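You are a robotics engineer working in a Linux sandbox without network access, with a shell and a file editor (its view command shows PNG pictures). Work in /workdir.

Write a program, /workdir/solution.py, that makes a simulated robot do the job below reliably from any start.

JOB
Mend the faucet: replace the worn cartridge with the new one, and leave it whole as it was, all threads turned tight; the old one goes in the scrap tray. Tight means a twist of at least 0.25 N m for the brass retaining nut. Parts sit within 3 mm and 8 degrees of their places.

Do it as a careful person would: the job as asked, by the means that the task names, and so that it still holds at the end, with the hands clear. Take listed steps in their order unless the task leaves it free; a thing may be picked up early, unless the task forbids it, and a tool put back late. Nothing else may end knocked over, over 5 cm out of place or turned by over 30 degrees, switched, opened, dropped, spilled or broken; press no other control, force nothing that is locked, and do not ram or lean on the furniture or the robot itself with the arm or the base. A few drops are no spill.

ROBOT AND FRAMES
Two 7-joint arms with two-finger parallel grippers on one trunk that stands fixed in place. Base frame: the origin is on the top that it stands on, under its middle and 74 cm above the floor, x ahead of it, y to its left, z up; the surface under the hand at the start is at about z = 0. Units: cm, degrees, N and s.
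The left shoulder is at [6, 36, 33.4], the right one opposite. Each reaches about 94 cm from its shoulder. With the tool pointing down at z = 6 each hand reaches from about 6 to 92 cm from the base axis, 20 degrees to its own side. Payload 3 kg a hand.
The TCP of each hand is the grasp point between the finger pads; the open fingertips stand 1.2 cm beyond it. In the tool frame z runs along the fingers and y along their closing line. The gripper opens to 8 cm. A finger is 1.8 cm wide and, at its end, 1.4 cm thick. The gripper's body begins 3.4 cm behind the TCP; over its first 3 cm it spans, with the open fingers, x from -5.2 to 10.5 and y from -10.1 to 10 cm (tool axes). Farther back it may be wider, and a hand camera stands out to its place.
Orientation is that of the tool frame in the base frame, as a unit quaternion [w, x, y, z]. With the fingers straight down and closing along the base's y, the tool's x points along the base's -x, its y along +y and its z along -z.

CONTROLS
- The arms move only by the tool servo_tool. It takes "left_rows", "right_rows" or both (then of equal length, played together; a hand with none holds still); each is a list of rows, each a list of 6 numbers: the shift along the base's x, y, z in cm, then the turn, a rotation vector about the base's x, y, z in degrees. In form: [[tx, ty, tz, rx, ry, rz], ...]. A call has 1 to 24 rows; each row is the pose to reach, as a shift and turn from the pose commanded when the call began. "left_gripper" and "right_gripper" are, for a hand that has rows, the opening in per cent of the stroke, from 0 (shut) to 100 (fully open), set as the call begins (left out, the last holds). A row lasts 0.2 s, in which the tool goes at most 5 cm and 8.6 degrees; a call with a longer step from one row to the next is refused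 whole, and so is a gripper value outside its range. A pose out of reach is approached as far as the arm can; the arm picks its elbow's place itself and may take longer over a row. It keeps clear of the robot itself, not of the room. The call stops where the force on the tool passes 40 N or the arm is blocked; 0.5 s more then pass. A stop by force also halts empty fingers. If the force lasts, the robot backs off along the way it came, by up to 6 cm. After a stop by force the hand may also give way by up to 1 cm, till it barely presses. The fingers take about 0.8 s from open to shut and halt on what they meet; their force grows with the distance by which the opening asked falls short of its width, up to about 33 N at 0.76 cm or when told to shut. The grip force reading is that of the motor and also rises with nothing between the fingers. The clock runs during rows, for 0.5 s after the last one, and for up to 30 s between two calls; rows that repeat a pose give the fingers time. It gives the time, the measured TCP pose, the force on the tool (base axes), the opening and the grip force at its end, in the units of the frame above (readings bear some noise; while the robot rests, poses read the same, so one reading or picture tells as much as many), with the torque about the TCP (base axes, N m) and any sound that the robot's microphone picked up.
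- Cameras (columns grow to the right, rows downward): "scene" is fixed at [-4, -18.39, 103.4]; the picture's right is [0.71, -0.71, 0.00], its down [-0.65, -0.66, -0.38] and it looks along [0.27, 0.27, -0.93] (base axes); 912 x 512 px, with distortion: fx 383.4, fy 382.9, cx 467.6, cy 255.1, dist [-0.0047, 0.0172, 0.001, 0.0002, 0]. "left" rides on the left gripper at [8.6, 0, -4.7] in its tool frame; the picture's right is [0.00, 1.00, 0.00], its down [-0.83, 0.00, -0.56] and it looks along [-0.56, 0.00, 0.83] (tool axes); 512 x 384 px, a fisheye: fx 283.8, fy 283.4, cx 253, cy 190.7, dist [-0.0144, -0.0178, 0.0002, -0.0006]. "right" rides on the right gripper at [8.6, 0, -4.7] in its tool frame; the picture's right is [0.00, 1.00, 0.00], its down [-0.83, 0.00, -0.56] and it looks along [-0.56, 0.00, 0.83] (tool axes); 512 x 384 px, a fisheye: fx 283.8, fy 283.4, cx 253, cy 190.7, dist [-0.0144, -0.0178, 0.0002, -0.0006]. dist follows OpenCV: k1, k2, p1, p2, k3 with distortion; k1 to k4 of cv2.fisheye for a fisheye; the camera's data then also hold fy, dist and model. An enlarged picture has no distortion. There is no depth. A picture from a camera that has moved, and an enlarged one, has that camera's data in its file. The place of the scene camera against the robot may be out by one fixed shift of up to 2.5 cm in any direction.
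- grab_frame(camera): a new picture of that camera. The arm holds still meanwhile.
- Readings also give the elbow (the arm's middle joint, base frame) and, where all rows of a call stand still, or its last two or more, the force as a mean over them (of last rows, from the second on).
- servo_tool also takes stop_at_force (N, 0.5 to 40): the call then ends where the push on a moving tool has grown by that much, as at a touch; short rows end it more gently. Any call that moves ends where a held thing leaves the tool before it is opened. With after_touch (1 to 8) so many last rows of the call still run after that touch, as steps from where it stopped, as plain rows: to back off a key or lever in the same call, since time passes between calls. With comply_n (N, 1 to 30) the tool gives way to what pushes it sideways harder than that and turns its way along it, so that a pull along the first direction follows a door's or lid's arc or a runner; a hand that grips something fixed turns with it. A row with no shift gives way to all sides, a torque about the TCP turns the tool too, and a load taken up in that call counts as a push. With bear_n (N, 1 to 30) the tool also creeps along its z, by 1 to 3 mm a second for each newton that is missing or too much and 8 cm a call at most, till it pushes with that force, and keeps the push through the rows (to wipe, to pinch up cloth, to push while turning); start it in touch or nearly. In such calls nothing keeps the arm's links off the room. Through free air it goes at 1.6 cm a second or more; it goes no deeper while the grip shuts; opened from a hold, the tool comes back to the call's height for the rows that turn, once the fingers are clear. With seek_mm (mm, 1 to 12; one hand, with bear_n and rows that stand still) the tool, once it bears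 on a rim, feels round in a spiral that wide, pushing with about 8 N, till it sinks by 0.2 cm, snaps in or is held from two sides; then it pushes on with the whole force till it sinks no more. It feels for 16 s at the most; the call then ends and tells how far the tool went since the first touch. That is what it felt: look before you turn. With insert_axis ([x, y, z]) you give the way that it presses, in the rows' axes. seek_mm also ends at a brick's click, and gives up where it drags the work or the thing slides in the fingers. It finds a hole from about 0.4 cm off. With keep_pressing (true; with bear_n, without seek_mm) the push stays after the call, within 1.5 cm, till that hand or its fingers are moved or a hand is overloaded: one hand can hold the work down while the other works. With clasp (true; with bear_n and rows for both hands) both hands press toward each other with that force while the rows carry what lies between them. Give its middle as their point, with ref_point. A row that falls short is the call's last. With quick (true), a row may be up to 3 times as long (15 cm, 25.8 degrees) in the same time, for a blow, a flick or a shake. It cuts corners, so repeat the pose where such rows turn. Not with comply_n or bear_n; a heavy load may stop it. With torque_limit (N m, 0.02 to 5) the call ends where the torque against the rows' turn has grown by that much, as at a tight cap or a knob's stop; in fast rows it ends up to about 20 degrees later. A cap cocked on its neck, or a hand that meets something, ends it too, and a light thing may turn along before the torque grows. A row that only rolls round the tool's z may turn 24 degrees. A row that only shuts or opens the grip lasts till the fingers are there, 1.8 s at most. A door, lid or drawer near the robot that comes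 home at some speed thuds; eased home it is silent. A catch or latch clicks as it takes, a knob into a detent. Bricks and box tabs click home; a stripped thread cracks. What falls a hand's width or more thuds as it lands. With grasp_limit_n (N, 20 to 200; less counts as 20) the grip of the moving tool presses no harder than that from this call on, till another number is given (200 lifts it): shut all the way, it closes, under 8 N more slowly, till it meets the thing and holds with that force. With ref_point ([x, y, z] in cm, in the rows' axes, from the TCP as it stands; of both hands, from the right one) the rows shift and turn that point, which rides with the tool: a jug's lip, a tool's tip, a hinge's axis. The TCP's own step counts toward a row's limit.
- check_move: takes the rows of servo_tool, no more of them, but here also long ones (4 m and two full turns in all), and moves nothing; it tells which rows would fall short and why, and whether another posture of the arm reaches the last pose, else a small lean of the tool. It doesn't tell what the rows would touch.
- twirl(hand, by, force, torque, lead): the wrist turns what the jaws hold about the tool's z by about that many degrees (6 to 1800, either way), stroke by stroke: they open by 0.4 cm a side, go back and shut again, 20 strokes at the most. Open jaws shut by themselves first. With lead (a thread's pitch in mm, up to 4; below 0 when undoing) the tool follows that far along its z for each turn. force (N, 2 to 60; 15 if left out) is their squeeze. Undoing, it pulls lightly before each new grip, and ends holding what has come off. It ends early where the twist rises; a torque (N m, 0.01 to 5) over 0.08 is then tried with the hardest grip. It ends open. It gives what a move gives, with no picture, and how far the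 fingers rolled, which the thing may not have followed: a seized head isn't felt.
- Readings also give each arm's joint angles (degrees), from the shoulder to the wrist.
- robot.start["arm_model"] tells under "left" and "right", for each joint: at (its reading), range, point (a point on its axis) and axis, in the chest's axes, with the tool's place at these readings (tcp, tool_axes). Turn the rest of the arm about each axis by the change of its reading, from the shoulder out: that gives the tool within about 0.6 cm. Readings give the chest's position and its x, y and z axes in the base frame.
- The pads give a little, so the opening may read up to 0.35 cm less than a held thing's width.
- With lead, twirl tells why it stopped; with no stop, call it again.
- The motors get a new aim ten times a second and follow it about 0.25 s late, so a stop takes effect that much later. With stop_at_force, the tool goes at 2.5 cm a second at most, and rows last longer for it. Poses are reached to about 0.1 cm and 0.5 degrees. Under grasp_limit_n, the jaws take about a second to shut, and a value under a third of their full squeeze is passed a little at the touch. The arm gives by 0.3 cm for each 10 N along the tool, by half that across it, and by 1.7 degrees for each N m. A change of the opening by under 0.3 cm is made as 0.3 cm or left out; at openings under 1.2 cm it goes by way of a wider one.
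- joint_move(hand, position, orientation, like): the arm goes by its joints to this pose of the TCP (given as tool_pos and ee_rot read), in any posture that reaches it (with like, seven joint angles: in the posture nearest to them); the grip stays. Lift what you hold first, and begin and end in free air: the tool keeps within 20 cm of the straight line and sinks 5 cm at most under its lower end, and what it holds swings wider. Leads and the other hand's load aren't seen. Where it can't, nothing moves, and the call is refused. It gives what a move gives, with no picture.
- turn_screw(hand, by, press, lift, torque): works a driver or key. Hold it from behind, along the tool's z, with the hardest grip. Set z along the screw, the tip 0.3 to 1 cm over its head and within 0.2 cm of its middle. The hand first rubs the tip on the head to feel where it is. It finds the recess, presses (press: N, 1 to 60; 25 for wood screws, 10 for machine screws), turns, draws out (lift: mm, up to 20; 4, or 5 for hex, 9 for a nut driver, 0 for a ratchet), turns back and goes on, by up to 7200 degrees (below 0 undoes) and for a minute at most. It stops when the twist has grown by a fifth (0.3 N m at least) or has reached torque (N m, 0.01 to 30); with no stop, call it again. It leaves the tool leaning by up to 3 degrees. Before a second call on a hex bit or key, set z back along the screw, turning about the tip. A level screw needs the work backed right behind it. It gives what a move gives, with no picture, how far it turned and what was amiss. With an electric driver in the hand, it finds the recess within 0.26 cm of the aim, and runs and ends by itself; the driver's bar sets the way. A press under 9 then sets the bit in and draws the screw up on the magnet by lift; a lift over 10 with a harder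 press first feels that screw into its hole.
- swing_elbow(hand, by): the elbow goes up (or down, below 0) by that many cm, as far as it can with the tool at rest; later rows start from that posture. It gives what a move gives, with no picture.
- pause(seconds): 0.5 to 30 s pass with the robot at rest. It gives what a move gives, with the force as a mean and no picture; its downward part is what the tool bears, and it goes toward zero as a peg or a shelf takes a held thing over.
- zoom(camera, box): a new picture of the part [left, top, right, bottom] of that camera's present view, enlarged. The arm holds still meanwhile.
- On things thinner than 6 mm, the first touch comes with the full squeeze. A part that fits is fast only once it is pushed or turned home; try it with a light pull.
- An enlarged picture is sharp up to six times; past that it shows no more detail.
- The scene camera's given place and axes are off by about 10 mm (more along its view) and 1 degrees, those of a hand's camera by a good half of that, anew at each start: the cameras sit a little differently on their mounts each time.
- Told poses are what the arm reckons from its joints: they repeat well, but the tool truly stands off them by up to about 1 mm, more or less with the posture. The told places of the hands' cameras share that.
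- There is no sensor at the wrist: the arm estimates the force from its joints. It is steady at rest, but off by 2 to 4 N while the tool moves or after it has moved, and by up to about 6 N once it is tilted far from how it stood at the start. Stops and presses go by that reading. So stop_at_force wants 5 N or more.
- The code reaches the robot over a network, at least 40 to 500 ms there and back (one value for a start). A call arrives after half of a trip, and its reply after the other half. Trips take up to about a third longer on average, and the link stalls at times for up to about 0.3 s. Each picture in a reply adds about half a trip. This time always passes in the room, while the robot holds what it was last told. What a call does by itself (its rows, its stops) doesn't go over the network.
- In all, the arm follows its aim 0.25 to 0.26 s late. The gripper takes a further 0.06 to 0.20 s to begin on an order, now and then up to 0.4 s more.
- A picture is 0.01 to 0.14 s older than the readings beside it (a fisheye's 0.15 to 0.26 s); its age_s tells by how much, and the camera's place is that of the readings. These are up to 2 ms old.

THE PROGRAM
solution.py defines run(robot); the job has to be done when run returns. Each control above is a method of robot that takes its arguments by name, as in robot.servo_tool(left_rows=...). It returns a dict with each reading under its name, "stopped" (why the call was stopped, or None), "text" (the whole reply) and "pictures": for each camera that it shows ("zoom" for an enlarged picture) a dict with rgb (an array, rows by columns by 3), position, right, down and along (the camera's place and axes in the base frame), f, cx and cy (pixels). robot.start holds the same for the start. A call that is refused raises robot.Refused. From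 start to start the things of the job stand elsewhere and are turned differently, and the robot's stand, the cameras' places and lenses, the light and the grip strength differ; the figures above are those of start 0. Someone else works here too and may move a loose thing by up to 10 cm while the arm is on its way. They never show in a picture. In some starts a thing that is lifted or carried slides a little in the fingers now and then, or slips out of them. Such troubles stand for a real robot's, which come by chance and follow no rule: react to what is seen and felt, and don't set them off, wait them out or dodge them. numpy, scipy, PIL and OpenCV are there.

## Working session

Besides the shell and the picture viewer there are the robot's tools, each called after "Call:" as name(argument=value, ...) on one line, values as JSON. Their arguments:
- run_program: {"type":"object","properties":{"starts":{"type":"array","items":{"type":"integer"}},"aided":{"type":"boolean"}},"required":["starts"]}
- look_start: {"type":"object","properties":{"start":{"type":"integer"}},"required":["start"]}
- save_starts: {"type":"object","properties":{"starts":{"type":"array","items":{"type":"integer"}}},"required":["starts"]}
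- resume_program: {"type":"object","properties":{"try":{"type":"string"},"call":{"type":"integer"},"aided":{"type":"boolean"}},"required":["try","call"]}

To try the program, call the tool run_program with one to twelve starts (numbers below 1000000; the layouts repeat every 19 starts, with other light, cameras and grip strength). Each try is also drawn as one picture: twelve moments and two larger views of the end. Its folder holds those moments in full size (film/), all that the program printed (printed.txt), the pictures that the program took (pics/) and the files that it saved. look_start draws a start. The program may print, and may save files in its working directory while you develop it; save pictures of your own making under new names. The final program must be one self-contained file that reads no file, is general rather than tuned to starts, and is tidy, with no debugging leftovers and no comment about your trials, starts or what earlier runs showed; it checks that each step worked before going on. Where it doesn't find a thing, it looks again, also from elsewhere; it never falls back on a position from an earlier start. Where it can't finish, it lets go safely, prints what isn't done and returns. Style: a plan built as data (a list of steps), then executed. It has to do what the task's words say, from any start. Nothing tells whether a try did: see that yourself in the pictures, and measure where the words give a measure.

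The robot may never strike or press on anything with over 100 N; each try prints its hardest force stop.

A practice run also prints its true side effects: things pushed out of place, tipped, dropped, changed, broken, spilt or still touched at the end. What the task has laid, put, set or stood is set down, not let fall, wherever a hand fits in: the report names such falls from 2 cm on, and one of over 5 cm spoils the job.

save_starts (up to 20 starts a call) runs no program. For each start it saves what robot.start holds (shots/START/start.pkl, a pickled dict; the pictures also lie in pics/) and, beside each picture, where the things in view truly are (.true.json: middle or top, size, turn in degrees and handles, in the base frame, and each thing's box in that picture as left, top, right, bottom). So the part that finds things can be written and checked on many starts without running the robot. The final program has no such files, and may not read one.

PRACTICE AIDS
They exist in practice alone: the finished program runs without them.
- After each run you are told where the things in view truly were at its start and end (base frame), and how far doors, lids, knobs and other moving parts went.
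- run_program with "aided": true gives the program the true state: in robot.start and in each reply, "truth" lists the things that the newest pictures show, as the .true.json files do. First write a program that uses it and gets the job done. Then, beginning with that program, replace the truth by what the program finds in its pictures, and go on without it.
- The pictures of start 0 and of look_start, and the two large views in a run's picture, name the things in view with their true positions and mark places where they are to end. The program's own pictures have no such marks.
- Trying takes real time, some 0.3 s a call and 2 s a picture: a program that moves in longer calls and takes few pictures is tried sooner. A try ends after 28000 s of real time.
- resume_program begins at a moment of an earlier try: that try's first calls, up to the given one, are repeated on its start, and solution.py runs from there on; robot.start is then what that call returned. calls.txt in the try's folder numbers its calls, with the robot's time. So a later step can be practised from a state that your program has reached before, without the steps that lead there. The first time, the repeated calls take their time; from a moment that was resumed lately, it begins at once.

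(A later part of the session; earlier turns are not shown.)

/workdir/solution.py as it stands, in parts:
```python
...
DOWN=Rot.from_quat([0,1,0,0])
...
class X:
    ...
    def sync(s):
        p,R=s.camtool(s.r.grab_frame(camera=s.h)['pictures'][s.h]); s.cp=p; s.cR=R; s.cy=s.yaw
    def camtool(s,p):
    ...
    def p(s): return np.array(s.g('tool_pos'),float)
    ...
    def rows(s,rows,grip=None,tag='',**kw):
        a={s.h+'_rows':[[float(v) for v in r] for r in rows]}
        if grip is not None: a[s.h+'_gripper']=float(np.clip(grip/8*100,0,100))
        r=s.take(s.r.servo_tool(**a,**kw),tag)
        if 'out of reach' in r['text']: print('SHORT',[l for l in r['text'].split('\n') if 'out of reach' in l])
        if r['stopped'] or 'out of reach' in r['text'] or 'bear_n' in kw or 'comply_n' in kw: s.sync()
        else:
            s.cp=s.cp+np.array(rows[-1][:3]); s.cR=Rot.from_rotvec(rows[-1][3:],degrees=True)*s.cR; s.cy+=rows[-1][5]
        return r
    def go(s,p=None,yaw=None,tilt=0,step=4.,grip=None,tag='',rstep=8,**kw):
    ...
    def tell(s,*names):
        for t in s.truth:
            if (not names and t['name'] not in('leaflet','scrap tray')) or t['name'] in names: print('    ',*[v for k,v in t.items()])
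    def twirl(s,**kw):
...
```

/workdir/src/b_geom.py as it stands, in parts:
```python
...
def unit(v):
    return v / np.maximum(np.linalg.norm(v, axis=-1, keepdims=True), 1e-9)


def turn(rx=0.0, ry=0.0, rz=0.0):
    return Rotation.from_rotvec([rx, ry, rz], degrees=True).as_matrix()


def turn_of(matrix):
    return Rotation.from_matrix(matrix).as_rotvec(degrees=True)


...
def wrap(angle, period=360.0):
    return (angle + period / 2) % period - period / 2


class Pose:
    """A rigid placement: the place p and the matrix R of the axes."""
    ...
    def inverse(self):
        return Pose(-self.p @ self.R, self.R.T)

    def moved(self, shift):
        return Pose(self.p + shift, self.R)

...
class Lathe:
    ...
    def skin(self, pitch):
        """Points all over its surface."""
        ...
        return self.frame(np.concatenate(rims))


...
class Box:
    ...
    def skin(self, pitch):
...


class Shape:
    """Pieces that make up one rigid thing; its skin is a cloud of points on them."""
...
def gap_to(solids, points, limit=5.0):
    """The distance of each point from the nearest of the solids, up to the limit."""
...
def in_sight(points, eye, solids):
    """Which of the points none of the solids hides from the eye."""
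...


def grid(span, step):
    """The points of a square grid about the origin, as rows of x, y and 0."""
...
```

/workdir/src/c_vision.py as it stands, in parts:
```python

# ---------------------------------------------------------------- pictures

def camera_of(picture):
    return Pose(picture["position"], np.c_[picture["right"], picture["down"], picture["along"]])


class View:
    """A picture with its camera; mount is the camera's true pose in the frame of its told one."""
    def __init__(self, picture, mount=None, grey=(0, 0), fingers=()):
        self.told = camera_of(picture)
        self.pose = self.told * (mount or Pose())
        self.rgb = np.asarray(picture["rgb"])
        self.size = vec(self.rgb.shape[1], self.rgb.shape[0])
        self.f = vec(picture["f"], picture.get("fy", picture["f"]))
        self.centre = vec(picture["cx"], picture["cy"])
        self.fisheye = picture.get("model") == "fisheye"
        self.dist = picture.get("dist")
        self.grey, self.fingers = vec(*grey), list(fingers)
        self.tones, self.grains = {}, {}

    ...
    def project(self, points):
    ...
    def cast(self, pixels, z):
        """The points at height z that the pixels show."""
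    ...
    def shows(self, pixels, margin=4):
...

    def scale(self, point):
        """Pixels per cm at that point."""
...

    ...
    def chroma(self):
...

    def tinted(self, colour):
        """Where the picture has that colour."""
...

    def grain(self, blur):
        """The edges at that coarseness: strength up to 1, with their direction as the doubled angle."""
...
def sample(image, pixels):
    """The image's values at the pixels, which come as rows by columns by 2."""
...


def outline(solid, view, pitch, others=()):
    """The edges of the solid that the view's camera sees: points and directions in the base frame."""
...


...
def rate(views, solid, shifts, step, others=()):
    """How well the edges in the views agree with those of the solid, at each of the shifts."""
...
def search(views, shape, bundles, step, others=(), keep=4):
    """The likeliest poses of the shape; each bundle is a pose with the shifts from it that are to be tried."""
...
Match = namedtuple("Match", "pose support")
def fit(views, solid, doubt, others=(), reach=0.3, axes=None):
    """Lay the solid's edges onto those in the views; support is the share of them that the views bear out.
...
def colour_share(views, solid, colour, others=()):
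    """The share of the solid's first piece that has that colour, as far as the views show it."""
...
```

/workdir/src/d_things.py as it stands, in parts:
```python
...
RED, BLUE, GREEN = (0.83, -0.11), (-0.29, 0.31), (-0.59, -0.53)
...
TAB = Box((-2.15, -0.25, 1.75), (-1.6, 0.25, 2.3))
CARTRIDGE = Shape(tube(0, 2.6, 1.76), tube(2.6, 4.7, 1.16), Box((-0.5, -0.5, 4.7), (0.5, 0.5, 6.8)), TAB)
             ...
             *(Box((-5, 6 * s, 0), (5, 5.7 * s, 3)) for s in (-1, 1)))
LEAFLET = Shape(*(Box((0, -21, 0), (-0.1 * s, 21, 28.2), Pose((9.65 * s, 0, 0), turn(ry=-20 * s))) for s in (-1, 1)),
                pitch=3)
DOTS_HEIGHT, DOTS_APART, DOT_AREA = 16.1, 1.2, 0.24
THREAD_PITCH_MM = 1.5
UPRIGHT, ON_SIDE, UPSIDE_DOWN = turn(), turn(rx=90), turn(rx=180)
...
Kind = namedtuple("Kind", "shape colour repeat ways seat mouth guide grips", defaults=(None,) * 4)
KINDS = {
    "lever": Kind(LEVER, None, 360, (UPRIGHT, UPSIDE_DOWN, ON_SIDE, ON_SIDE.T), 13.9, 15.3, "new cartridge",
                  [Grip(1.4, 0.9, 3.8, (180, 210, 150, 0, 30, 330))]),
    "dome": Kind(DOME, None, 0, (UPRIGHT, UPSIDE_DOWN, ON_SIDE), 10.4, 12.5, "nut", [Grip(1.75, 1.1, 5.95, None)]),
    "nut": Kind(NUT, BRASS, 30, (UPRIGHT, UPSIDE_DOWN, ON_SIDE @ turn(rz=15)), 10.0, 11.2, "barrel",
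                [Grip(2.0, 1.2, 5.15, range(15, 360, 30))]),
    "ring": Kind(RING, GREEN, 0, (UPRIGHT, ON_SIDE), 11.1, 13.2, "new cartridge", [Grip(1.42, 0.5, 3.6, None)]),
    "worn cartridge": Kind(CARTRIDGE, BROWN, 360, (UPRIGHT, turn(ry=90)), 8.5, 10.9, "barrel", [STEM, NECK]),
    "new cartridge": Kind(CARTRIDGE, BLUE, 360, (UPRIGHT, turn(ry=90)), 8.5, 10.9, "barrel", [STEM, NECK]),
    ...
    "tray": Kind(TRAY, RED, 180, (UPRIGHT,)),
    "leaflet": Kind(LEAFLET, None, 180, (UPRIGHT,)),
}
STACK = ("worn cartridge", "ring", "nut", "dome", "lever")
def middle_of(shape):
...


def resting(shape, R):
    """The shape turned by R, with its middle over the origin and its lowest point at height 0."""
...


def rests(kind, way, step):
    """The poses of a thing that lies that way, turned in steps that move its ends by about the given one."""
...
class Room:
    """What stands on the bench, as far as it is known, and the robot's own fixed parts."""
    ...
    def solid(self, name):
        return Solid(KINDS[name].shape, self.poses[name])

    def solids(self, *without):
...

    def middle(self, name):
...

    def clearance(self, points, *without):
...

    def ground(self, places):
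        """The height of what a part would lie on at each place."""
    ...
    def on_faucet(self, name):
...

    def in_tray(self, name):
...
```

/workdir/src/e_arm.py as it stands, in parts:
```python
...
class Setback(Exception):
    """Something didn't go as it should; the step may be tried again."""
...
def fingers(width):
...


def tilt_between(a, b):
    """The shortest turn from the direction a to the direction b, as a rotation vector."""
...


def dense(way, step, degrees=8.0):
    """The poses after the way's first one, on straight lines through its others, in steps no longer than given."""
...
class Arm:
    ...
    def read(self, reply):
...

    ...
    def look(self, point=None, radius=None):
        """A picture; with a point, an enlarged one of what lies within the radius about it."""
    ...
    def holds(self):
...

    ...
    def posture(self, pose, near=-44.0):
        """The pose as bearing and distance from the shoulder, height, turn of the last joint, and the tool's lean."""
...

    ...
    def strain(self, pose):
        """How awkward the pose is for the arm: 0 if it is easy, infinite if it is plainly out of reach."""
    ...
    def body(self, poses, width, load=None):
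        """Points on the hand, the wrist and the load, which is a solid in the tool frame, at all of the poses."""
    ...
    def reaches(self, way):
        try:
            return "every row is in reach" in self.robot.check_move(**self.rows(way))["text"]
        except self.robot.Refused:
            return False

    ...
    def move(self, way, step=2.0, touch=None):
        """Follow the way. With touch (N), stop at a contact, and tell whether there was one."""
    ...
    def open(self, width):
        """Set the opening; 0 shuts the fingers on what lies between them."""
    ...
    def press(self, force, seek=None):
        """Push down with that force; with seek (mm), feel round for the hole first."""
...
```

View /workdir/v/a.png

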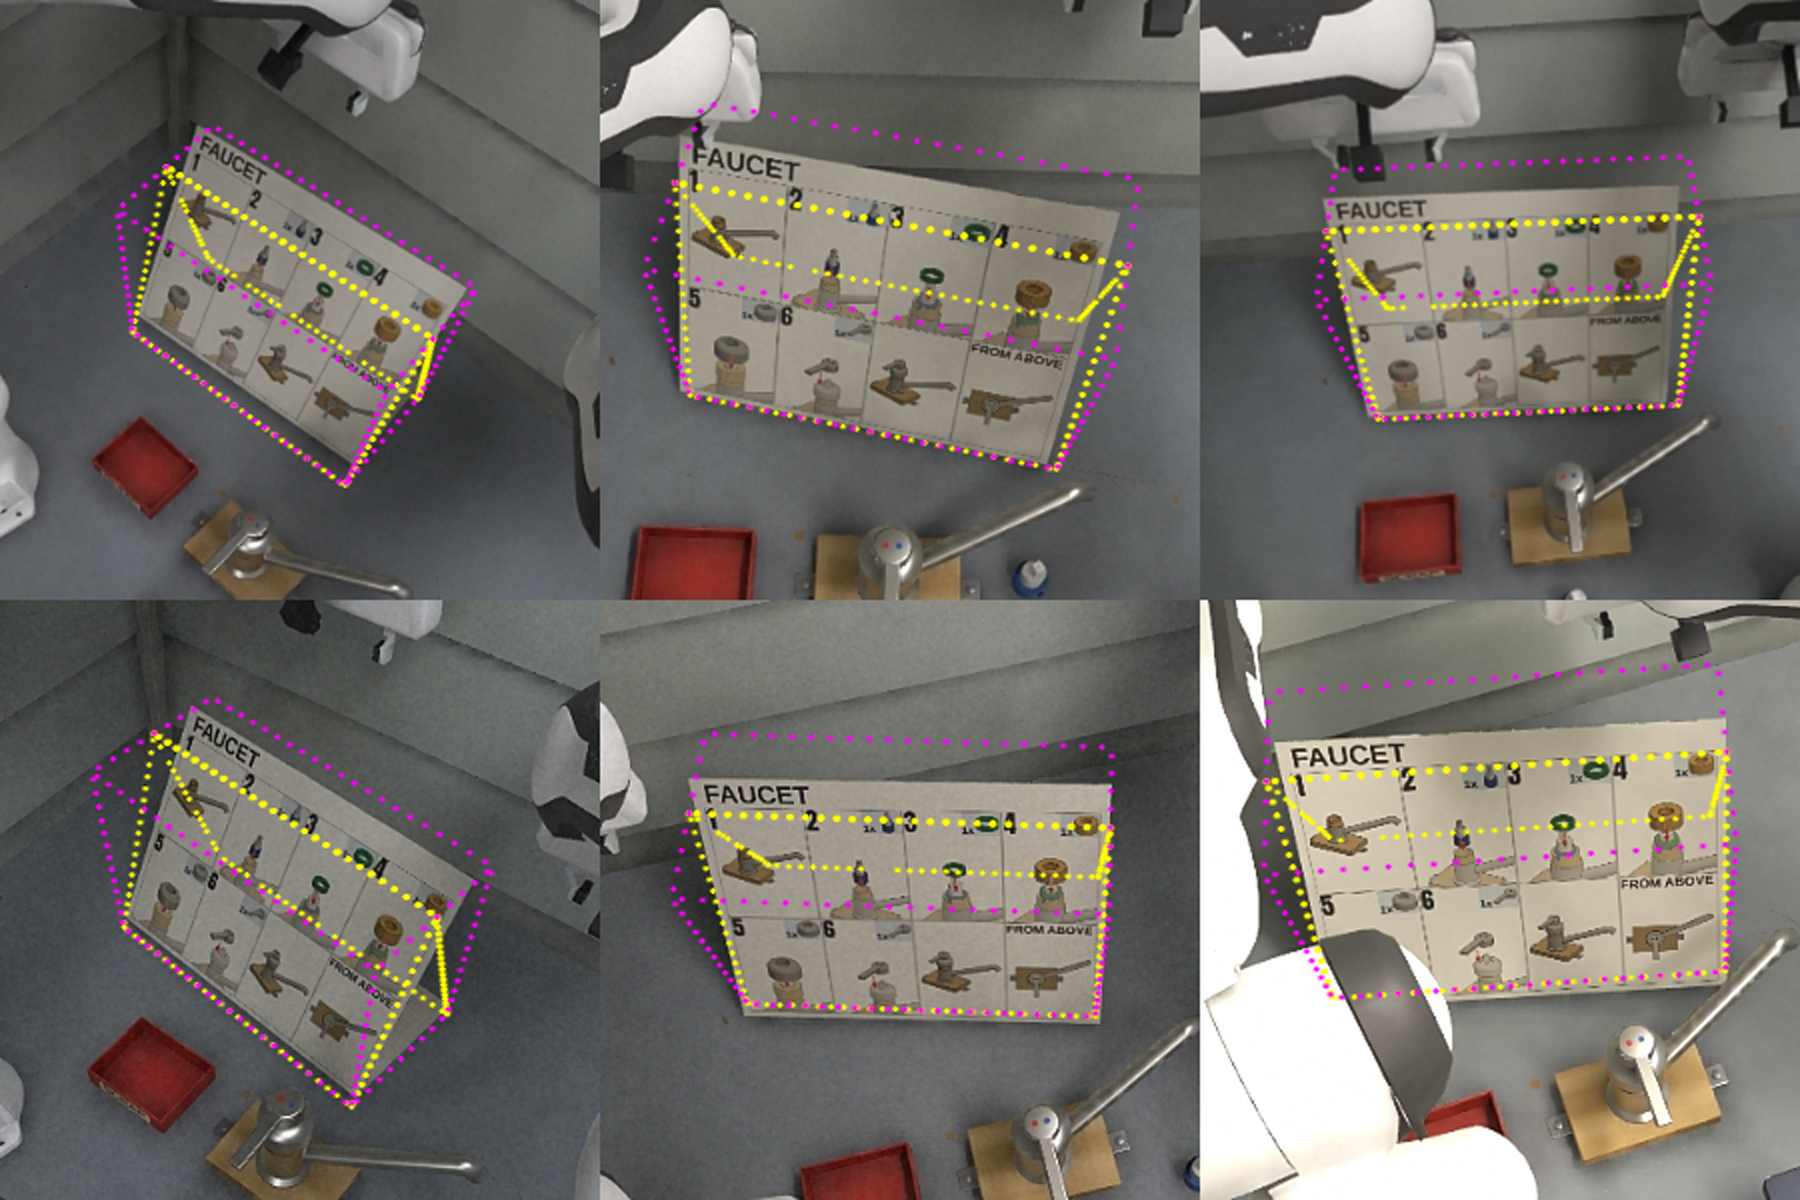

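```bash
cd /workdir && python3 - <<'EOF'
s=open('src/d_things.py').read()
a=s.index('LEAFLET = '); b=s.index('DOTS_HEIGHT')
s=s[:a]+'''PAGE = Pose((-9.65, 0, 0), turn(ry=30))
LEAFLET = Shape(Box((0, -21, 0), (0.02, 21, 30.6), PAGE), pitch=3)
ROUND_LEAFLET = Shape(Box((-0.7, -22, -1), (5, 22, 31.5), PAGE), Box((0, -22, 0), (10.5, 22, 18)), pitch=9)
'''+s[b:]
s=s.replace('''        return Solid(KINDS[name].shape, self.poses[name])
''','''        return Solid(ROUND_LEAFLET if name == "leaflet" else KINDS[name].shape, self.poses[name])
''').replace('Kind(LEAFLET, None, 180','Kind(LEAFLET, None, 360')
open('src/d_things.py','w').write(s)
EOF
cat > src/f_routes.py <<'EOF'


# ---------------------------------------------------------------- ways through the room

WIDE, NARROW = 1.1, 0.35


class Pilot:
    """Leads one arm at a time through the room, while the other one rests at its side."""

    def __init__(self, robot, room):
        self.room = room
        self.arms = [Arm(robot, side) for side in ("right", "left")]
        self.arm = self.arms[0]

    def route(self, arm, start, goal, width, load=None):
        """The lowest way up, across and down that keeps clear of everything, or None."""
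        lowest = max(start.p[2], goal.p[2])
        for detour in ([], [Pose((30, 0, 0), start.R)]):
            for height in (lowest, *np.arange(lowest + 3, HIGH, 4), max(lowest, HIGH)):
                stations = [pose.moved((height - pose.p[2]) * UP) for pose in (start, *detour, goal)]
                way = [pose for a, b in zip(stations, stations[1:]) for pose in arm.arc(a, b)] + [goal]
                if self.room.clearance(arm.body(dense(way, 1.5, 10), width, load)) > WIDE - 0.3:
                    return way
        return None

    def shaft(self, arm, pose, width, name, grasp, leaving):
        """The pose in free air from which the hand goes straight in to that one, or None if there is no room.

        The fingers come open, and on one of the two ways (leaving, if so told) they bring the part along.
        """
        load = Solid(KINDS[name].shape, grasp)
        around = [Solid(load.shape, pose * grasp)]
        threaded = np.linalg.norm((pose * grasp).p[:2] - self.room.poses["faucet"].p[:2]) < 2.5
        for out in [UP] + ([] if threaded or pose.R[2, 2] < -0.97 else [-pose.R[:, 2]]):
            for rise in np.arange(0, 24, 1.0):
                here = pose.moved(rise * out)
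                hand = arm.body([here], width)
                gap = self.room.clearance(hand, name)
                carried = self.room.clearance((here * grasp)(load.shape.skin), name)
                if gap < NARROW or hand[:, 2].min() < 0.12 or gap_to(around, hand).min() < 0.15:
                    break
                if carried < -0.4 and not threaded:
                    break
                if rise >= 4 and min(gap, carried, gap_to(around, hand).min()) > WIDE:
                    return here
        return None

    def use(self, arm):
        if arm is not self.arm:
            self.withdraw()
            self.arm = arm

    def withdraw(self):
        if np.linalg.norm(self.arm.pose.p - self.arm.rest.p) > 1 and not self.travel(self.arm.rest):
            raise Setback(f"the {self.arm.side} arm finds no way back")

    def travel(self, goal):
        """Go to the goal if there is a way that the arm can follow; tell whether it went."""
        arm = self.arm
        load = Solid(KINDS[arm.held].shape, arm.grasp) if arm.held else None
        way = self.route(arm, arm.pose, goal, arm.width, load)
        if way is None or not arm.reaches(way):
            return False
        arm.move(way, 2.5 if arm.held else 4.0)
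        return True

    def viewpoint(self, arm, point, distance, slant, yaw):
        """The upright tool pose whose camera sees the point from that distance and slant, on the side set by yaw."""
        R = turn(rz=yaw) @ DOWN
        eye = point + distance * turn(rz=yaw) @ turn(ry=-slant) @ UP
        return Pose(eye - R @ arm.lens.p, R)

    def face(self, point, distance, slant, name=None, unlike=()):
        """Bring a camera to see the point, from another side than the poses in unlike; tell whether one got there."""
        choices = []
        for arm, further, yaw in product(self.arms, (0, 8, 16), range(0, 360, 30)):
            pose = self.viewpoint(arm, point, distance + further, slant, yaw)
            swing = abs(arm.posture(pose)[3] - arm.posture(arm.pose)[3])
            alike = sum(np.linalg.norm(turn_of(pose.R @ other.R.T)) < 80 for other in unlike)
            choices.append((arm.strain(pose) + swing / 120 + further / 3 + 3 * (arm is not self.arm) + 6 * alike, arm, pose))
        targets = point + grid(1.5, 1.5)
        targets = targets[gap_to(self.room.solids(name), targets) > 0.1]
        for cost, arm, pose in sorted(choices, key=lambda choice: choice[0]):
            if cost == np.inf or self.room.clearance(arm.body([pose], arm.width)) < WIDE:
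                continue
            if not len(targets) or in_sight(targets, (pose * arm.lens).p, self.room.solids(name)).mean() > 0.75:
                self.use(arm)
                if self.travel(pose):
                    return True
        return False
EOF
cat > src/g_eyes.py <<'EOF'


# ---------------------------------------------------------------- finding and measuring

STANDING = (1.0, 1.0, 0.05, 0.5, 0.5, 10)
ANYHOW = (1.0, 1.0, 0.3, 6, 6, 10)
IN_FINGERS = (0.4, 0.08, 0.4, 1.5, 6, 3)
SURE = 0.55

# The tool's yaw, its height over the lever's dots, and its shift along its own x and y.
CALIBRATION = ((90, 8, 0, 0), (90, 3.5, 0, 0), (90, 8, -4, 4), (90, 8, 2, -4), (150, 4, 0, 0), (210, 4, 0, 0),
               (180, 10, -4, 0), (30, 4, 0, 0), (0, 10, -4, 0), (-30, 4, 0, 0))


def find_dots(view, near):
    """The pixels of the lever's red dot and of its blue one, or None."""
    blobs = []
    for colour in (vec(*RED) * 0.6, BLUE):
        blobs.append([])
        contours = cv2.findContours(view.tinted(colour).astype(np.uint8), cv2.RETR_LIST, cv2.CHAIN_APPROX_NONE)[0]
        for contour in contours:
            rim = view.cast(contour[:, 0], DOTS_HEIGHT)[:, :2].astype(np.float32)
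            moments = cv2.moments(rim)
            if 0.5 < moments["m00"] / DOT_AREA < 1.7 and cv2.minEnclosingCircle(rim)[1] < 0.4:
                blobs[-1].append(vec(moments["m10"] / moments["m00"], moments["m01"] / moments["m00"], DOTS_HEIGHT))
    pairs = [np.array(pair) for pair in product(*blobs) if abs(np.linalg.norm(pair[0] - pair[1]) - DOTS_APART) < 0.2]
    return view.project(min(pairs, key=lambda pair: np.linalg.norm(pair.mean(axis=0) - near))) if pairs else None


class Eyes:
    """Finds things with the hand cameras and enters them into the room."""

    def __init__(self, pilot):
        self.pilot, self.room = pilot, pilot.room

    def judge(self, views, name, guesses, doubt, reach, axes=None):
        """The best fit from any of the guesses; one of the wrong colour has no support."""
        kind, others = KINDS[name], self.room.solids(name)
        best = Match(None, 0.0)
        for guess in guesses:
            match = fit(views, Solid(kind.shape, guess), doubt, others, reach, axes)
            if match.support > best.support and (
                    kind.colour is None or colour_share(views, Solid(kind.shape, match.pose), kind.colour, others) > 0.4):
                best = match
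        return best

    def spot(self, views, name, centre, span, step, ways=None):
        """The best match for a thing that lies on the bench within the span of the centre."""
        kind, others = KINDS[name], self.room.solids(name)
        places = centre * [1, 1, 0] + grid(span, step)
        places[:, 2] = self.room.ground(places) * bool(kind.grips)
        likely = np.zeros(len(places), bool)
        for view in views:
            pixels = view.project(places + middle_of(kind.shape) * bool(kind.grips))
            signs = view.tinted(kind.colour) if kind.colour else np.linalg.norm(view.grain(2.0), axis=-1) > 0.5
            size = 1 + int(np.ptp(kind.shape.skin[:, 1]) * view.scale(centre))
            likely |= view.shows(pixels) & (sample(cv2.blur(signs * 1.0, (size, size)), pixels[None])[0] > 0.1)
        places = places[likely & (gap_to(others, places + 1.5 * UP) > 0.4)]
        tiles = np.unique(np.c_[(places - centre)[:, :2] / (24 * step), places[:, 2]].round(), axis=0, return_inverse=True)[1]
        best = Match(None, 0.0)
        for way in ways or kind.ways:
            bundles = [(rest.moved(tile.mean(axis=0)), tile - tile.mean(axis=0))
                       for tile in (places[tiles.ravel() == k] for k in np.unique(tiles)) for rest in rests(kind, way, step)]
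            guesses = search(views, kind.shape, bundles, step, others)
            match = self.judge(views, name, guesses, ANYHOW if kind.grips else STANDING, 2 * step)
            best = max(best, match, key=lambda found: found.support)
        return best

    def spot_on_faucet(self, views, name):
        """The best match for a part that sits on the faucet, home or not."""
        kind = KINDS[name]
        shifts = np.concatenate([grid(0.4, 0.2) + z * UP for z in np.arange(0, 15.5 - kind.seat, 0.2)])
        bundles = [(Pose(self.room.seat(name).p, rest.R), shifts) for rest in rests(kind, UPRIGHT, 0.3)]
        guesses = search(views, kind.shape, bundles, 0.2, self.room.solids(name))
        return self.judge(views, name, guesses, (0.3, 0.3, 0.5, 12, 12, 10), 0.6)

    def views_of(self, point, radius, name, slants=(12, 35)):
        """Enlarged pictures of the point from different sides."""
        views, stations = [], []
        for slant in slants:
            if self.pilot.face(point, 20, slant, name, stations):
                stations.append(self.pilot.arm.pose)
                views.append(self.pilot.arm.look(point, radius))
        return views

    def inspect(self, name, point):
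        """Look closely for the part at that point; enter it and tell whether it is there."""
        kind = KINDS[name]
        views = self.views_of(point, np.linalg.norm(kind.shape.skin - middle_of(kind.shape), axis=1).max() + 2.5, name)
        if not views:
            return False
        match = self.spot_on_faucet(views, name) if point[2] > 8 else self.spot(views, name, point, 2.0, 0.2)
        if match.support < SURE:
            return False
        pose = match.pose
        if kind.shape is CARTRIDGE and pose.lean < 30:
            def tab_rating(guess):
                hiding = [Solid(CARTRIDGE, guess), *self.room.solids(name)]
                return sum(rate([view], Solid(Shape(TAB), guess), np.zeros((1, 3)), 0.03, hiding)[0] for view in views)
            pose = max((pose * Pose(R=turn(rz=quarter)) for quarter in range(0, 360, 90)), key=tab_rating)
        self.room.poses[name] = pose
        return True

    def locate(self, name, last_seen):
        """Look for a part where it was seen last, then farther and farther off, then all over again from new sides."""
        self.room.poses.pop(name, None)
        axis = self.room.poses["faucet"].p
        if np.linalg.norm((last_seen - axis)[:2]) < 6 and last_seen[2] > 8:
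            if self.inspect(name, axis + (KINDS[name].seat + 2) * UP):
                return
        aims = [aim for aim in vec(28, -6, 0) + grid(44, 22) if 0 < aim[0] < 66 and -66 < aim[1] < 50]
        aims = [last_seen * [1, 1, 0]] * 3 + sorted(aims, key=lambda aim: np.linalg.norm(aim - last_seen)) * 2
        stations = {}
        for aim in aims:
            before = stations.setdefault(tuple(aim), [])
            if self.pilot.face(aim + 2 * UP, 32, 25, name, before):
                before.append(self.pilot.arm.pose)
                match = self.spot([self.pilot.arm.look(aim, 16)], name, aim, 15, 0.35)
                if match.support > 0.7 * SURE and self.inspect(name, match.pose(middle_of(KINDS[name].shape))):
                    return
        raise Setback(f"the {name} is nowhere to be seen")

    def check(self, name):
        """Measure a part at rest anew from where the hand stands; tell whether it is still about there."""
        kind, pose = KINDS[name], self.room.poses[name]
        view = self.pilot.arm.look(self.room.middle(name), 5.0)
        guesses = search([view], kind.shape, [(pose, grid(1.2, 0.12))], 0.12, self.room.solids(name) + view.fingers)
        doubt = STANDING if pose.lean < 2 else (1.0, 1.0, 0.1, 3, 3, 10)
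        match = self.judge([view], name, [pose, *guesses], doubt, 0.3)
        if match.support > SURE:
            self.room.poses[name] = match.pose
        return match.support > SURE

    def measure_load(self, guide=None):
        """Measure how the held part sits in the fingers, and the guide below it, if one is named."""
        arm = self.pilot.arm
        shape, pose = arm.load()
        view = arm.look(pose(middle_of(shape) * 0.5), 5.5)
        hiding = view.fingers.pop()
        shifts = grid(1.0, 0.1)[:, [0, 2, 1]] @ arm.pose.R.T
        bundles = [(arm.pose * Pose(R=turn(ry=pitch)) * arm.grasp, shifts) for pitch in (-24, -16, -8, 0, 8, 16, 24)]
        guesses = [hiding.pose] + search([view], shape, bundles, 0.1, view.fingers, keep=2)
        match = self.judge([view], arm.held, guesses, IN_FINGERS, 0.3, arm.pose.R)
        if match.support < 0.8 * SURE:
            raise Setback(f"the {arm.held} can't be made out in the fingers")
        arm.grasp = arm.pose.inverse() * match.pose
        if guide:
            view.fingers.append(arm.load())
            match = self.judge([view], guide, [self.room.poses[guide]], (0.1, 0.1, 0.03, 0.3, 0.3, 1.5), 0.25)
            return match.pose if match.support > SURE else None
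        return None

    def calibrate(self):
        """Find the true place of the working arm's camera from many views of the two dots on the lever."""
        arm, near, sightings = self.pilot.arm, self.room.poses["faucet"].p + DOTS_HEIGHT * UP, []
        for yaw, height, x, y in CALIBRATION:
            R = turn(rz=arm.sign * yaw) @ DOWN
            pose = Pose(near + height * UP + R @ vec(x, y, 0), R)
            if arm.strain(pose) < np.inf and self.pilot.travel(pose):
                view = arm.look(near, 3.0)
                dots = find_dots(view, near)
                if dots is not None:
                    sightings.append((view, dots))
        if len(sightings) < 5:
            raise Setback(f"the {arm.side} camera doesn't see the dots of the lever")

        def misses(values):
            dots = values[6:].reshape(2, 3)
            errors = [0.02 * values[:3], 0.01 * values[3:6], [dots[:, 2].mean() - DOTS_HEIGHT]]
            for view, pixels in sightings:
                view.pose = view.told * Pose(values[:3], turn(*values[3:6]))
                errors.append((view.project(dots) - pixels).ravel() / view.scale(near))
            return np.concatenate(errors)

        first = np.r_[np.zeros(6), sightings[0][0].cast(sightings[0][1], DOTS_HEIGHT).ravel()]
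        result = least_squares(misses, first, loss="soft_l1", f_scale=0.05)
        if np.median(abs(result.fun)) > 0.05:
            raise Setback(f"the views of the {arm.side} camera don't agree")
        arm.mount = Pose(result.x[:3], turn(*result.x[3:6]))
        return [View(view.picture, arm.mount, arm.grey, view.fingers) for view, _ in sightings]
EOF
sed -i 's/        self.told = camera_of(picture)/        self.picture, self.told = picture, camera_of(picture)/' src/c_vision.py
cat > src/h_grasps.py <<'EOF'


# ---------------------------------------------------------------- choosing how to move a part

# Pick and place are tool poses; over_pick and over_place lie in free air before them.
Transfer = namedtuple("Transfer", "arm grip pick over_pick place over_place")


def opening(grip):
    return min(8.0, grip.width + 1.6)


def grasps(name, pose):
    """The tool poses that hold the part where it lies, each with its cost and its grip."""
    kind, axis = KINDS[name], pose.R[:, 2]
    lying = abs(axis[2]) < 0.85
    down = -UP if lying else -axis * np.sign(axis[2])
    for rank, grip in enumerate(kind.grips):
        if grip.flats or not lying:
            lines = [pose.R @ turn(rz=angle)[:, 1] for angle in grip.flats or range(0, 360, 15)]
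        else:
            lines = [side * unit(np.cross(UP, axis)) for side in (-1, 1)]
        centre = pose((grip.z if axis[2] > 0.85 else grip.middle) * UP)
        floor = pose(kind.shape.skin)[:, 2].min()
        for (order, line), pitch in product(enumerate(lines), (0, 15, -15, 30, -30, 40, -40, -50, -56)):
            if abs(line @ down) < 0.15:
                across = unit(np.cross(line, down))
                R = np.c_[across, line, np.cross(across, line)] @ turn(ry=pitch)
                lowest = floor + 0.2 + 1.2 * abs(R[2, 2]) + 0.9 * abs(R[2, 0]) + (grip.width / 2 + 2) * abs(R[2, 1])
                cost = abs(pitch) / 8 + 1.5 * rank + (0.7 * order if name == "lever" else 0)
                yield cost, grip, Pose(centre + max(0, lowest - centre[2]) * UP, R)


class Planner:
    """Chooses the arm, the grasp and the place with which a part can be taken to one of several goals."""

    def __init__(self, pilot):
        self.pilot, self.room = pilot, pilot.room

    def transfer(self, name, goals, arms=None):
        """The easiest transfer; goals gives, for an arm and its tool pose on the part, part poses with their costs."""
        pilot, pose, choices = self.pilot, self.room.poses[name], []
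        for arm, (cost, grip, pick) in product(arms or pilot.arms, grasps(name, pose)):
            cost += arm.strain(pick) + 2 * (arm is not pilot.arm) + abs(arm.posture(pick)[3] + 44) / 200
            if cost < np.inf:
                choices.append((cost + min((cost for cost, _ in islice(goals(arm, pick), 24)), default=np.inf), arm, grip, pick))
        for cost, arm, grip, pick in sorted(choices, key=lambda choice: choice[0]):
            grasp, width = pick.inverse() * pose, opening(grip)
            over_pick = cost < np.inf and pilot.shaft(arm, pick, width, name, grasp, True)
            if not over_pick:
                continue
            pilot.use(arm)
            there = pilot.route(arm, arm.pose, over_pick, width)
            if there is None or not arm.reaches(there + [pick]):
                continue
            places = ((goal * grasp.inverse()) for _, goal in goals(arm, pick))
            shafts = ((place, pilot.shaft(arm, place, width, name, grasp, False)) for place in islice(places, 150))
            for place, over_place in islice((pair for pair in shafts if pair[1]), 4):
                rest = self.room.poses.pop(name)
                on = pilot.route(arm, over_pick, over_place, grip.width, Solid(KINDS[name].shape, grasp))
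                self.room.poses[name] = rest
                if on is not None and arm.reaches(there + [pick] + on + [place]):
                    return Transfer(arm, grip, pick, over_pick, place, over_place)
        return None

    def into_faucet(self, name):
        """The part in its seat; a round one goes back turned as it was, if that can be done."""
        kind, seat = KINDS[name], self.room.seat(name)

        def goals(arm, pick):
            grasp = pick.inverse() * self.room.poses[name]
            if -grasp.R[2, 2] > (0.8 if kind.shape is CARTRIDGE else 0.99):
                turns = [0] if kind.repeat == 360 else range(0, 360, 30)
                poses = [(3.0 * (angle and not kind.repeat), seat * Pose(R=turn(rz=angle))) for angle in turns]
                yield from self.ranked(arm, grasp, poses)
        return goals

    def ranked(self, arm, grasp, goals):
        rated = [(cost + arm.strain(goal * grasp.inverse()), goal) for cost, goal in goals]
        return sorted((pair for pair in rated if pair[0] < np.inf), key=lambda pair: pair[0])

    def free_spots(self, name):
        """Open places on the bench, those near the faucet first."""
        faucet = self.room.poses["faucet"].p
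        spots = vec(28, -5, 0) + grid(45, 2.5)
        spots = spots[(spots[:, 0] > 8) & (spots[:, 0] < 55) & (spots[:, 1] < 40)]
        spots = spots[np.min([gap_to(self.room.solids(), spots + z * UP, 9) for z in (1, 9)], axis=0) > 5.2]
        if name != "new cartridge" and not self.room.on_faucet("new cartridge"):
            spots = spots[np.linalg.norm(spots - self.room.poses["new cartridge"].p, axis=1) > 11]
        return spots[np.argsort(np.linalg.norm(spots - faucet, axis=1))]

    def onto(self, name, spots, lean=0):
        """The part set down at one of the spots, upright or, with a lean of 90, on its side."""
        shape, pose = KINDS[name].shape, self.room.poses[name]
        faucet = self.room.poses["faucet"].p

        def goals(arm, pick):
            grasp, line, axis = pick.inverse() * pose, pick.R[:, 1], pose.R[:, 2]
            if lean == 0:
                tip = tilt_between(axis, UP)
                tips = [tip - slack * unit(tip) for slack in ((0, 6, 12) if pose.lean > 45 else (0,))]
            elif abs(axis[2]) < 0.85:
                tips = [tilt_between(axis, unit(axis * [1, 1, 0]))]
            else:
                tips = [side * angle * line for angle, side in product((102, 96, 90, 82), (-1, 1))]
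            for tip in tips:
                laid = resting(shape, turn(*tip) @ pose.R)
                if (laid * grasp.inverse())(HAND.skin)[:, 2].min() + spots[0, 2] > 0.5:
                    for spot in spots:
                        turned = [(abs(angle) / 120 + np.linalg.norm(spot - faucet) / 8, Pose(spot, turn(rz=angle)) * laid)
                                  for angle in range(-180, 180, 45)]
                        yield from (pair for pair in self.ranked(arm, grasp, turned) if pair[0] < turned[4][0] + 2.5)
                    return
        return goals
EOF
cat > src/i_job.py <<'EOF'


# ---------------------------------------------------------------- the job

class Job:
    """The steps of the repair. Each one can be begun anew after a setback."""

    def __init__(self, robot):
        self.robot = robot
        self.room = Room(robot.start["pictures"]["scene"]["position"])
        self.pilot = Pilot(robot, self.room)
        self.eyes, self.planner = Eyes(self.pilot), Planner(self.pilot)
        self.overview, self.lost = [], {}

    @property
    def arm(self):
        return self.pilot.arm

    def make_way(self, _):
        for arm in self.pilot.arms:
            arm.move([arm.pose.moved(max(0, HIGH - arm.pose.p[2]) * UP)])
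            arm.move(arm.arc(arm.pose, arm.rest), 4.0)

    def survey(self, _):
        """Look over the bench from high up until the faucet, the tray and the leaflet are found."""
        arm, centre = self.arm, vec(28, 0, 0)
        for place in ((28, -3), (34, 14), (38, -16)):
            for yaw in (0, 90, 180):
                arm.move(arm.arc(arm.pose, Pose((*place, HIGH), turn(rz=yaw) @ DOWN)), 4.0)
                self.overview.append(arm.look())
            arm.grey = np.median([view.chroma() + view.grey for view in self.overview], axis=(0, 1, 2))
            self.overview = [View(view.picture, arm.mount, arm.grey, view.fingers) for view in self.overview]
            for name, step in (("faucet", 0.7), ("tray", 0.7), ("leaflet", 1.5)):
                if name not in self.room.poses:
                    match = self.eyes.spot(self.overview[-3:], name, centre, 36, step)
                    if match.support > 0.6 * SURE:
                        self.room.poses[name] = match.pose
            if {"faucet", "tray", "leaflet"} <= set(self.room.poses):
                break
        if not {"faucet", "tray"} <= set(self.room.poses):
            raise Setback("the faucet or the tray is nowhere to be seen")
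        self.assemble()

    def assemble(self):
        self.room.poses["barrel"] = self.room.poses["faucet"]
        self.room.poses.update({name: self.room.seat(name) for name in STACK})

    def calibrate(self, side):
        self.pilot.use(next(arm for arm in self.pilot.arms if arm.side == side))
        arm = self.arm
        if not self.pilot.face(self.room.poses["faucet"].p + DOTS_HEIGHT * UP, 20, 30) or arm is not self.arm:
            raise Setback(f"the {side} camera doesn't get to the faucet")
        view = arm.look()
        arm.grey = np.median(view.chroma() + view.grey, axis=(0, 1))
        views = self.eyes.calibrate()
        if side == "right":
            self.overview = [View(view.picture, arm.mount, arm.grey, view.fingers) for view in self.overview]
            for name in {"faucet", "tray", "leaflet"} & set(self.room.poses):
                match = self.eyes.judge(self.overview, name, [self.room.poses[name]], STANDING, 1.5)
                self.room.poses[name] = match.pose or self.room.poses[name]
            self.assemble()
            match = self.eyes.judge(views, "dome", [self.room.poses["dome"]], STANDING, 0.4)
            if match.support < SURE:
                raise Setback("the dome can't be made out")
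            self.room.poses["faucet"] = Pose(match.pose.p * [1, 1, 0], turn(rz=self.room.poses["faucet"].yaw))
            self.assemble()
            self.room.poses["lever"] *= Pose(R=turn(ry=-4))

    def find(self, name):
        match = self.eyes.spot(self.overview, name, vec(24, -5, 0), 30, 0.4, [UPRIGHT])
        if match.pose is None or not self.eyes.inspect(name, match.pose(middle_of(KINDS[name].shape))):
            self.eyes.locate(name, self.room.poses["faucet"].p)

    def recover(self):
        """Get back to empty fingers in free air, with every part's place known."""
        arm = self.arm
        if arm.held and not arm.holds():
            self.lost[arm.held] = arm.load().pose.p
            arm.held = None
        if arm.exit:
            if not arm.held:
                arm.open(max(arm.width, min(8.0, arm.gripped + 1.6)))
            arm.move([arm.exit], 1.0)
            arm.exit = None
        if arm.held:
            self.put_away()
        for name in list(self.lost):
            self.eyes.locate(name, self.lost[name])
            del self.lost[name]

    def put_away(self):
        """Set the part in the fingers down at a free spot."""
        arm, name = self.arm, self.arm.held
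        self.room.poses[name] = arm.load().pose
        goals = list(islice(self.planner.onto(name, self.planner.free_spots(name))(arm, arm.pose), 300))
        del self.room.poses[name]
        for _, goal in goals:
            place = goal * arm.grasp.inverse()
            over = self.pilot.shaft(arm, place, arm.gripped + 1.6, name, arm.grasp, False)
            if over and self.pilot.travel(over):
                return self.set_down(goal)
        raise Setback(f"there is no place for the {name}")

    def pick(self, name, transfer):
        """Take the part and bring it over its new place; return the pose that it is to have there."""
        arm, room, grip = transfer.arm, self.room, transfer.grip
        planned = room.poses[name]
        goal = transfer.place * transfer.pick.inverse() * planned
        arm.gripped = grip.width
        arm.open(opening(grip))
        if not self.pilot.travel(transfer.over_pick):
            raise Setback(f"there is no way to the {name}")
        self.lost[name] = room.middle(name)
        if not self.eyes.check(name):
            raise Setback(f"the {name} isn't where it was")
        pick = room.poses[name] * planned.inverse() * transfer.pick
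        arm.exit = pick.moved(transfer.over_pick.p - transfer.pick.p)
        arm.move([arm.exit])
        if arm.move([pick], 0.5, touch=8):
            raise Setback(f"the hand met something on its way to the {name}")
        if name == "nut" and room.on_faucet(name):
            self.unscrew()
            room.poses[name] = arm.pose * pick.inverse() * room.poses[name]
        arm.open(0)
        if abs(arm.width - grip.width) > 0.45:
            raise Setback(f"the fingers didn't close on the {name}")
        arm.held, arm.gripped, arm.grasp = name, arm.width, arm.pose.inverse() * room.poses.pop(name)
        del self.lost[name]
        arm.exit = Pose(arm.exit.p, arm.pose.R)
        arm.move([arm.pose.moved(0.8 * unit(arm.exit.p - arm.pose.p))], 0.2)
        arm.move([arm.exit], 1.0)
        arm.exit = None
        if not self.pilot.travel(transfer.over_place):
            raise Setback(f"there is no way on with the {name}")
        return goal

    def unscrew(self):
        for _ in range(4):
            reply = self.arm.order(self.robot.twirl, hand=self.arm.side, by=-720, force=30, lead=-THREAD_PITCH_MM)
            if "come off" in (reply["stopped"] or ""):
                return
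        raise Setback("the nut doesn't come off its thread")

    def release(self):
        arm = self.arm
        name, self.room.poses[arm.held], arm.held = arm.held, arm.load().pose, None
        self.lost[name] = self.room.middle(name)
        arm.open(arm.gripped + 1.6)
        arm.move([arm.pose.moved(arm.exit.p - arm.pose.p)], 1.0)
        arm.exit = None

    def set_down(self, goal):
        """Lower the held part to the goal until it touches, and let go."""
        arm, name = self.arm, self.arm.held
        self.eyes.measure_load()
        place = goal * arm.grasp.inverse()
        place = place.moved(max(0, 0.05 - place(fingers(round(arm.width, 1)).skin)[:, 2].min()) * UP)
        arm.exit = arm.pose
        met = arm.move([place.moved(0.8 * UP)], 0.5, touch=8) or arm.move([place.moved(-0.6 * UP)], 0.12, touch=6)
        if not met or abs(arm.pose.p[2] - place.p[2]) > 0.45:
            raise Setback(f"the {name} doesn't come to stand where it should")
        self.release()
        if goal.lean < 2:
            self.room.poses[name] = Pose(self.room.poses[name].p * [1, 1, 0] + goal.p * UP, turn(rz=self.room.poses[name].yaw))
            if self.eyes.check(name):
                del self.lost[name]
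        self.recover()

    def seat(self, goal):
        """Line the held part up with the faucet, lower it home and let go."""
        arm, name = self.arm, self.arm.held
        kind, arm.exit = KINDS[name], arm.pose
        for height in (arm.load().pose.p[2] - 0.3, kind.mouth + 0.9, kind.mouth + 0.4):
            guide = self.eyes.measure_load(kind.guide)
            if guide is not None:
                goal = Pose(guide.p * [1, 1, 0] + kind.seat * UP, turn(rz=guide.yaw) if kind.repeat == 360 else goal.R)
            above = goal.moved((min(height, arm.load().pose.p[2]) - kind.seat) * UP)
            if arm.move([above * arm.grasp.inverse()], 0.4, touch=8):
                raise Setback(f"the {name} met something over the faucet")
        home = goal * arm.grasp.inverse()
        arm.move([home.moved(-0.4 * UP)], 0.12, touch=6)
        resting_height = {"nut": 0.9, "dome": 0.4}.get(name, 0.2)
        if arm.pose.p[2] - home.p[2] > resting_height:
            arm.press(10, seek=3)
        if arm.pose.p[2] - home.p[2] > resting_height:
            raise Setback(f"the {name} doesn't go home")
        if name == "dome":
            arm.press(28)
        self.release()
        if self.eyes.check(name):
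            del self.lost[name]
        self.recover()

    def move_to(self, name, goals, finish):
        transfer = self.planner.transfer(name, goals)
        if transfer:
            finish(self.pick(name, transfer))
        return bool(transfer)

    def shift(self, name):
        """Set the part down at a free spot, upright if that can be done in one go, else on its side."""
        spots = self.planner.free_spots(name)
        if not any(self.move_to(name, self.planner.onto(name, spots, lean), self.set_down) for lean in (0, 90)):
            raise Setback(f"no hand can move the {name}")

    def take_off(self, name):
        if self.room.on_faucet(name):
            self.shift(name)

    def scrap(self, name):
        for _ in range(4):
            if self.room.in_tray(name):
                return
            spots = self.room.poses["tray"](grid(1.5, 1.5)[[4, 1, 3, 5, 7]] + 0.4 * UP)
            lean = 0 if self.room.poses[name].lean < 30 else 90
            if not self.move_to(name, self.planner.onto(name, spots, lean), self.set_down):
                self.shift(name)
        raise Setback(f"the {name} isn't in the tray")

    def seated(self, name):
        offset = self.room.seat(name).inverse() * self.room.poses[name]
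        return (np.hypot(*offset.p[:2]) < 0.3 and offset.p[2] < (1.0 if name == "nut" else 0.25) and offset.lean < 7
                and (KINDS[name].repeat != 360 or abs(offset.yaw) < 7))

    def install(self, name):
        for _ in range(5):
            if self.seated(name):
                return
            if not self.move_to(name, self.planner.into_faucet(name), self.seat):
                self.shift(name)
        raise Setback(f"the {name} isn't in its seat")

    def tighten(self, name):
        arm, grip = self.arm, KINDS[name].grips[0]
        arm.open(opening(grip))
        arm.exit = arm.pose
        arm.move([Pose(self.room.poses[name](grip.z * UP), arm.pose.R)], 0.5, touch=8)
        for _ in range(4):
            reply = arm.order(self.robot.twirl, hand=arm.side, by=720, force=30, torque=0.5, lead=THREAD_PITCH_MM)
            if reply["stopped"]:
                break
        self.room.poses[name] = self.room.seat(name)
        self.recover()

    def finish(self, _):
        self.pilot.withdraw()


Step = namedtuple("Step", "text action thing")
PLAN = [
    Step("make way", Job.make_way, None),
    Step("survey the bench", Job.survey, None),
    Step("calibrate the right camera", Job.calibrate, "right"),
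    Step("calibrate the left camera", Job.calibrate, "left"),
    Step("find the new cartridge", Job.find, "new cartridge"),
    Step("take off the lever", Job.take_off, "lever"),
    Step("take off the dome", Job.take_off, "dome"),
    Step("unscrew the nut", Job.take_off, "nut"),
    Step("take off the ring", Job.take_off, "ring"),
    Step("put the worn cartridge in the tray", Job.scrap, "worn cartridge"),
    Step("put in the new cartridge", Job.install, "new cartridge"),
    Step("put on the ring", Job.install, "ring"),
    Step("put on the nut", Job.install, "nut"),
    Step("tighten the nut", Job.tighten, "nut"),
    Step("snap on the dome", Job.install, "dome"),
    Step("put on the lever", Job.install, "lever"),
    Step("take the hands away", Job.finish, None),
]
TRIES = 3


def carry_out(job, step):
    for _ in range(TRIES):
        try:
            job.recover()
            step.action(job, step.thing)
            return True
        except Setback as setback:
            print(f"{step.text}: {setback}")
    return False


def run(robot):
    job = Job(robot)
    for number, step in enumerate(PLAN):
        if not carry_out(job, step):
            print("Not done:", "; ".join(left.text for left in PLAN[number:]))
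            return
    print("The faucet is mended.")
EOF
cat > debug.py <<'EOF'


# ======== development only
import time as _time, pickle as _pickle, os as _os
np.set_printoptions(precision=2, suppress=True, linewidth=170)
_T0 = _time.time(); _N = [0]; _TRUTH = {}; _CALLS = [0]
_NAMES = {"lever": "faucet lever", "dome": "trim dome", "nut": "brass retaining nut", "ring": "pressure ring",
          "new cartridge": "cartridge", "tray": "scrap tray"}
def _p(pose): return f"{pose.p} y{pose.yaw:.1f} l{pose.lean:.1f}" if pose is not None else "None"
def _t(pose): return f"{pose.p} y{Pose(R=turn(*-tilt_between(-UP, pose.R[:, 2])) @ pose.R @ DOWN).yaw:.0f} l{180 - pose.lean:.0f}"
def _log(*a): print(f"[{_CALLS[0]} {_time.time() - _T0:.0f}s]", *a, flush=True)
def _draw(view, solid, others, im, col):
    P, _ = outline(solid, view, max(.1, 5 / view.scale(solid.pose.p)), [*others, *view.fingers])
    for u in view.project(P):
        if view.shows(u, 0): cv2.circle(im, (int(u[0] * 8), int(u[1] * 8)), 6, col, -1, cv2.LINE_AA, 3)
_judge = Eyes.judge
def _judge2(self, views, name, guesses, doubt, reach, axes=None):
    m = _judge(self, views, name, guesses, doubt, reach, axes); _N[0] += 1
    t = _TRUTH.get(_NAMES.get(name, name)); extra = ""
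    if t and m.pose is not None and "centre" in t:
        sh = KINDS[name].shape; extra = f"err {m.pose((sh.low + sh.high) / 2) - t['centre']} yaw {wrap(m.pose.yaw - t['yaw'] - 90):.0f}"
    _log(f"  j{_N[0]:03d} {name}: {_p(m.pose)} sup {m.support:.2f}", extra)
    ims = []
    for v in views[:4]:
        im = v.rgb[:, :, ::-1].copy()
        pose = m.pose or (guesses[0] if guesses else None)
        if pose: _draw(v, Solid(KINDS[name].shape, pose), self.room.solids(name), im, (0, 255, 255) if m.pose else (0, 0, 255))
        cv2.putText(im, f"{_N[0]} {name} {m.support:.2f}", (4, 20), 0, .7, (0, 255, 0), 2)
        ims.append(cv2.copyMakeBorder(im, 0, 512 - im.shape[0], 0, 512 - im.shape[1], 0))
    cv2.imwrite(f"j{_N[0]:03d}.jpg", np.hstack(ims))
    pp = lambda p: None if p is None else (p.p, p.R)
    _pickle.dump(dict(name=name, pose=pp(m.pose), support=m.support, doubt=doubt, reach=reach, axes=axes, truth=t, guesses=[pp(g) for g in guesses],
        room={k: pp(p) for k, p in self.room.poses.items()}, width=self.pilot.arm.width, tool=pp(self.pilot.arm.pose), held=self.pilot.arm.held,
        grasp=pp(self.pilot.arm.grasp), views=[({**v.picture, "rgb": cv2.imencode(".jpg", v.rgb, [1, 96])[1]}, pp(v.told.inverse() * v.pose), v.grey, [pp(f.pose) for f in v.fingers]) for v in views]), open(f"j{_N[0]:03d}.pkl", "wb"))
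    return m
Eyes.judge = _judge2
_transfer = Planner.transfer
def _transfer2(self, name, goals, *a):
    c = _CALLS[0]; t = _transfer(self, name, goals, *a)
    _log(f" plan {name} ({_CALLS[0] - c} calls):", t and f"{t.arm.side} w{t.grip.width} pick {_t(t.pick)} -> {_t(t.place)}")
    return t
Planner.transfer = _transfer2
_cal = Eyes.calibrate
def _cal2(self):
    r = _cal(self); a = self.pilot.arm; _log(" mount", a.mount.p, turn_of(a.mount.R), "views", len(r), "lens", a.lens.p, "grey", a.grey); return r
Eyes.calibrate = _cal2
_carry = carry_out
def carry_out(job, step):
    _log("STEP", step.text); return _carry(job, step)
class _Robot:
    def __init__(s, r): s._r = r; s.start = r.start; s.Refused = r.Refused
    def __getattr__(s, k):
        def call(**a):
            r = getattr(s._r, k)(**a); _CALLS[0] += 1
            for t in r.get("truth") or []: _TRUTH[t["name"]] = t
            h = a.get("hand") or ("left" if "left_rows" in a else "right")
            if k == "check_move":
                if "every row" not in r["text"]: _log("    check:", r["text"][:170].replace("\n", " | "))
            elif k not in ("zoom", "grab_frame") and (r.get("stopped") or r.get("heard") or k != "servo_tool" or "bear_n" in a or a.get(h + "_gripper") == 0 or "out of reach" in r["text"]):
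                more = [l for l in r["text"].split("\n") if l and not l.startswith(("left_", "right_", "chest", "time", "head", "stopped", "heard", "truth"))]
                _log(f"   {k} {h} p={r[h + '_tool_pos']} F={r[h + '_ft_force']} Tz={r[h + '_wrist_torque'][2]} w={r[h + '_width']}", (r.get("stopped") or "")[:110], r.get("heard") or "", str(more)[:260] if more else "")
            return r
        return call
_run = run
def run(robot):
    for t in robot.start.get("truth") or []: _TRUTH[t["name"]] = t
    _run(_Robot(robot)); _log("end")
EOF
cat > build.sh <<'EOF'
#!/bin/sh
# build.sh [d [extra.py]] : d adds the debug suffix
cd /workdir; cat src/[a-z]_*.py > solution.py
if [ "$1" = d ]; then cat debug.py >> solution.py; [ -n "$2" ] && cat "$2" >> solution.py; fi
python3 -c "import solution"; wc -l solution.py
EOF
chmod +x build.sh; cat > stop.py <<'EOF'
PLAN = PLAN[:5]
EOF
./build.sh d stop.py
```

```text
1451 solution.py
```

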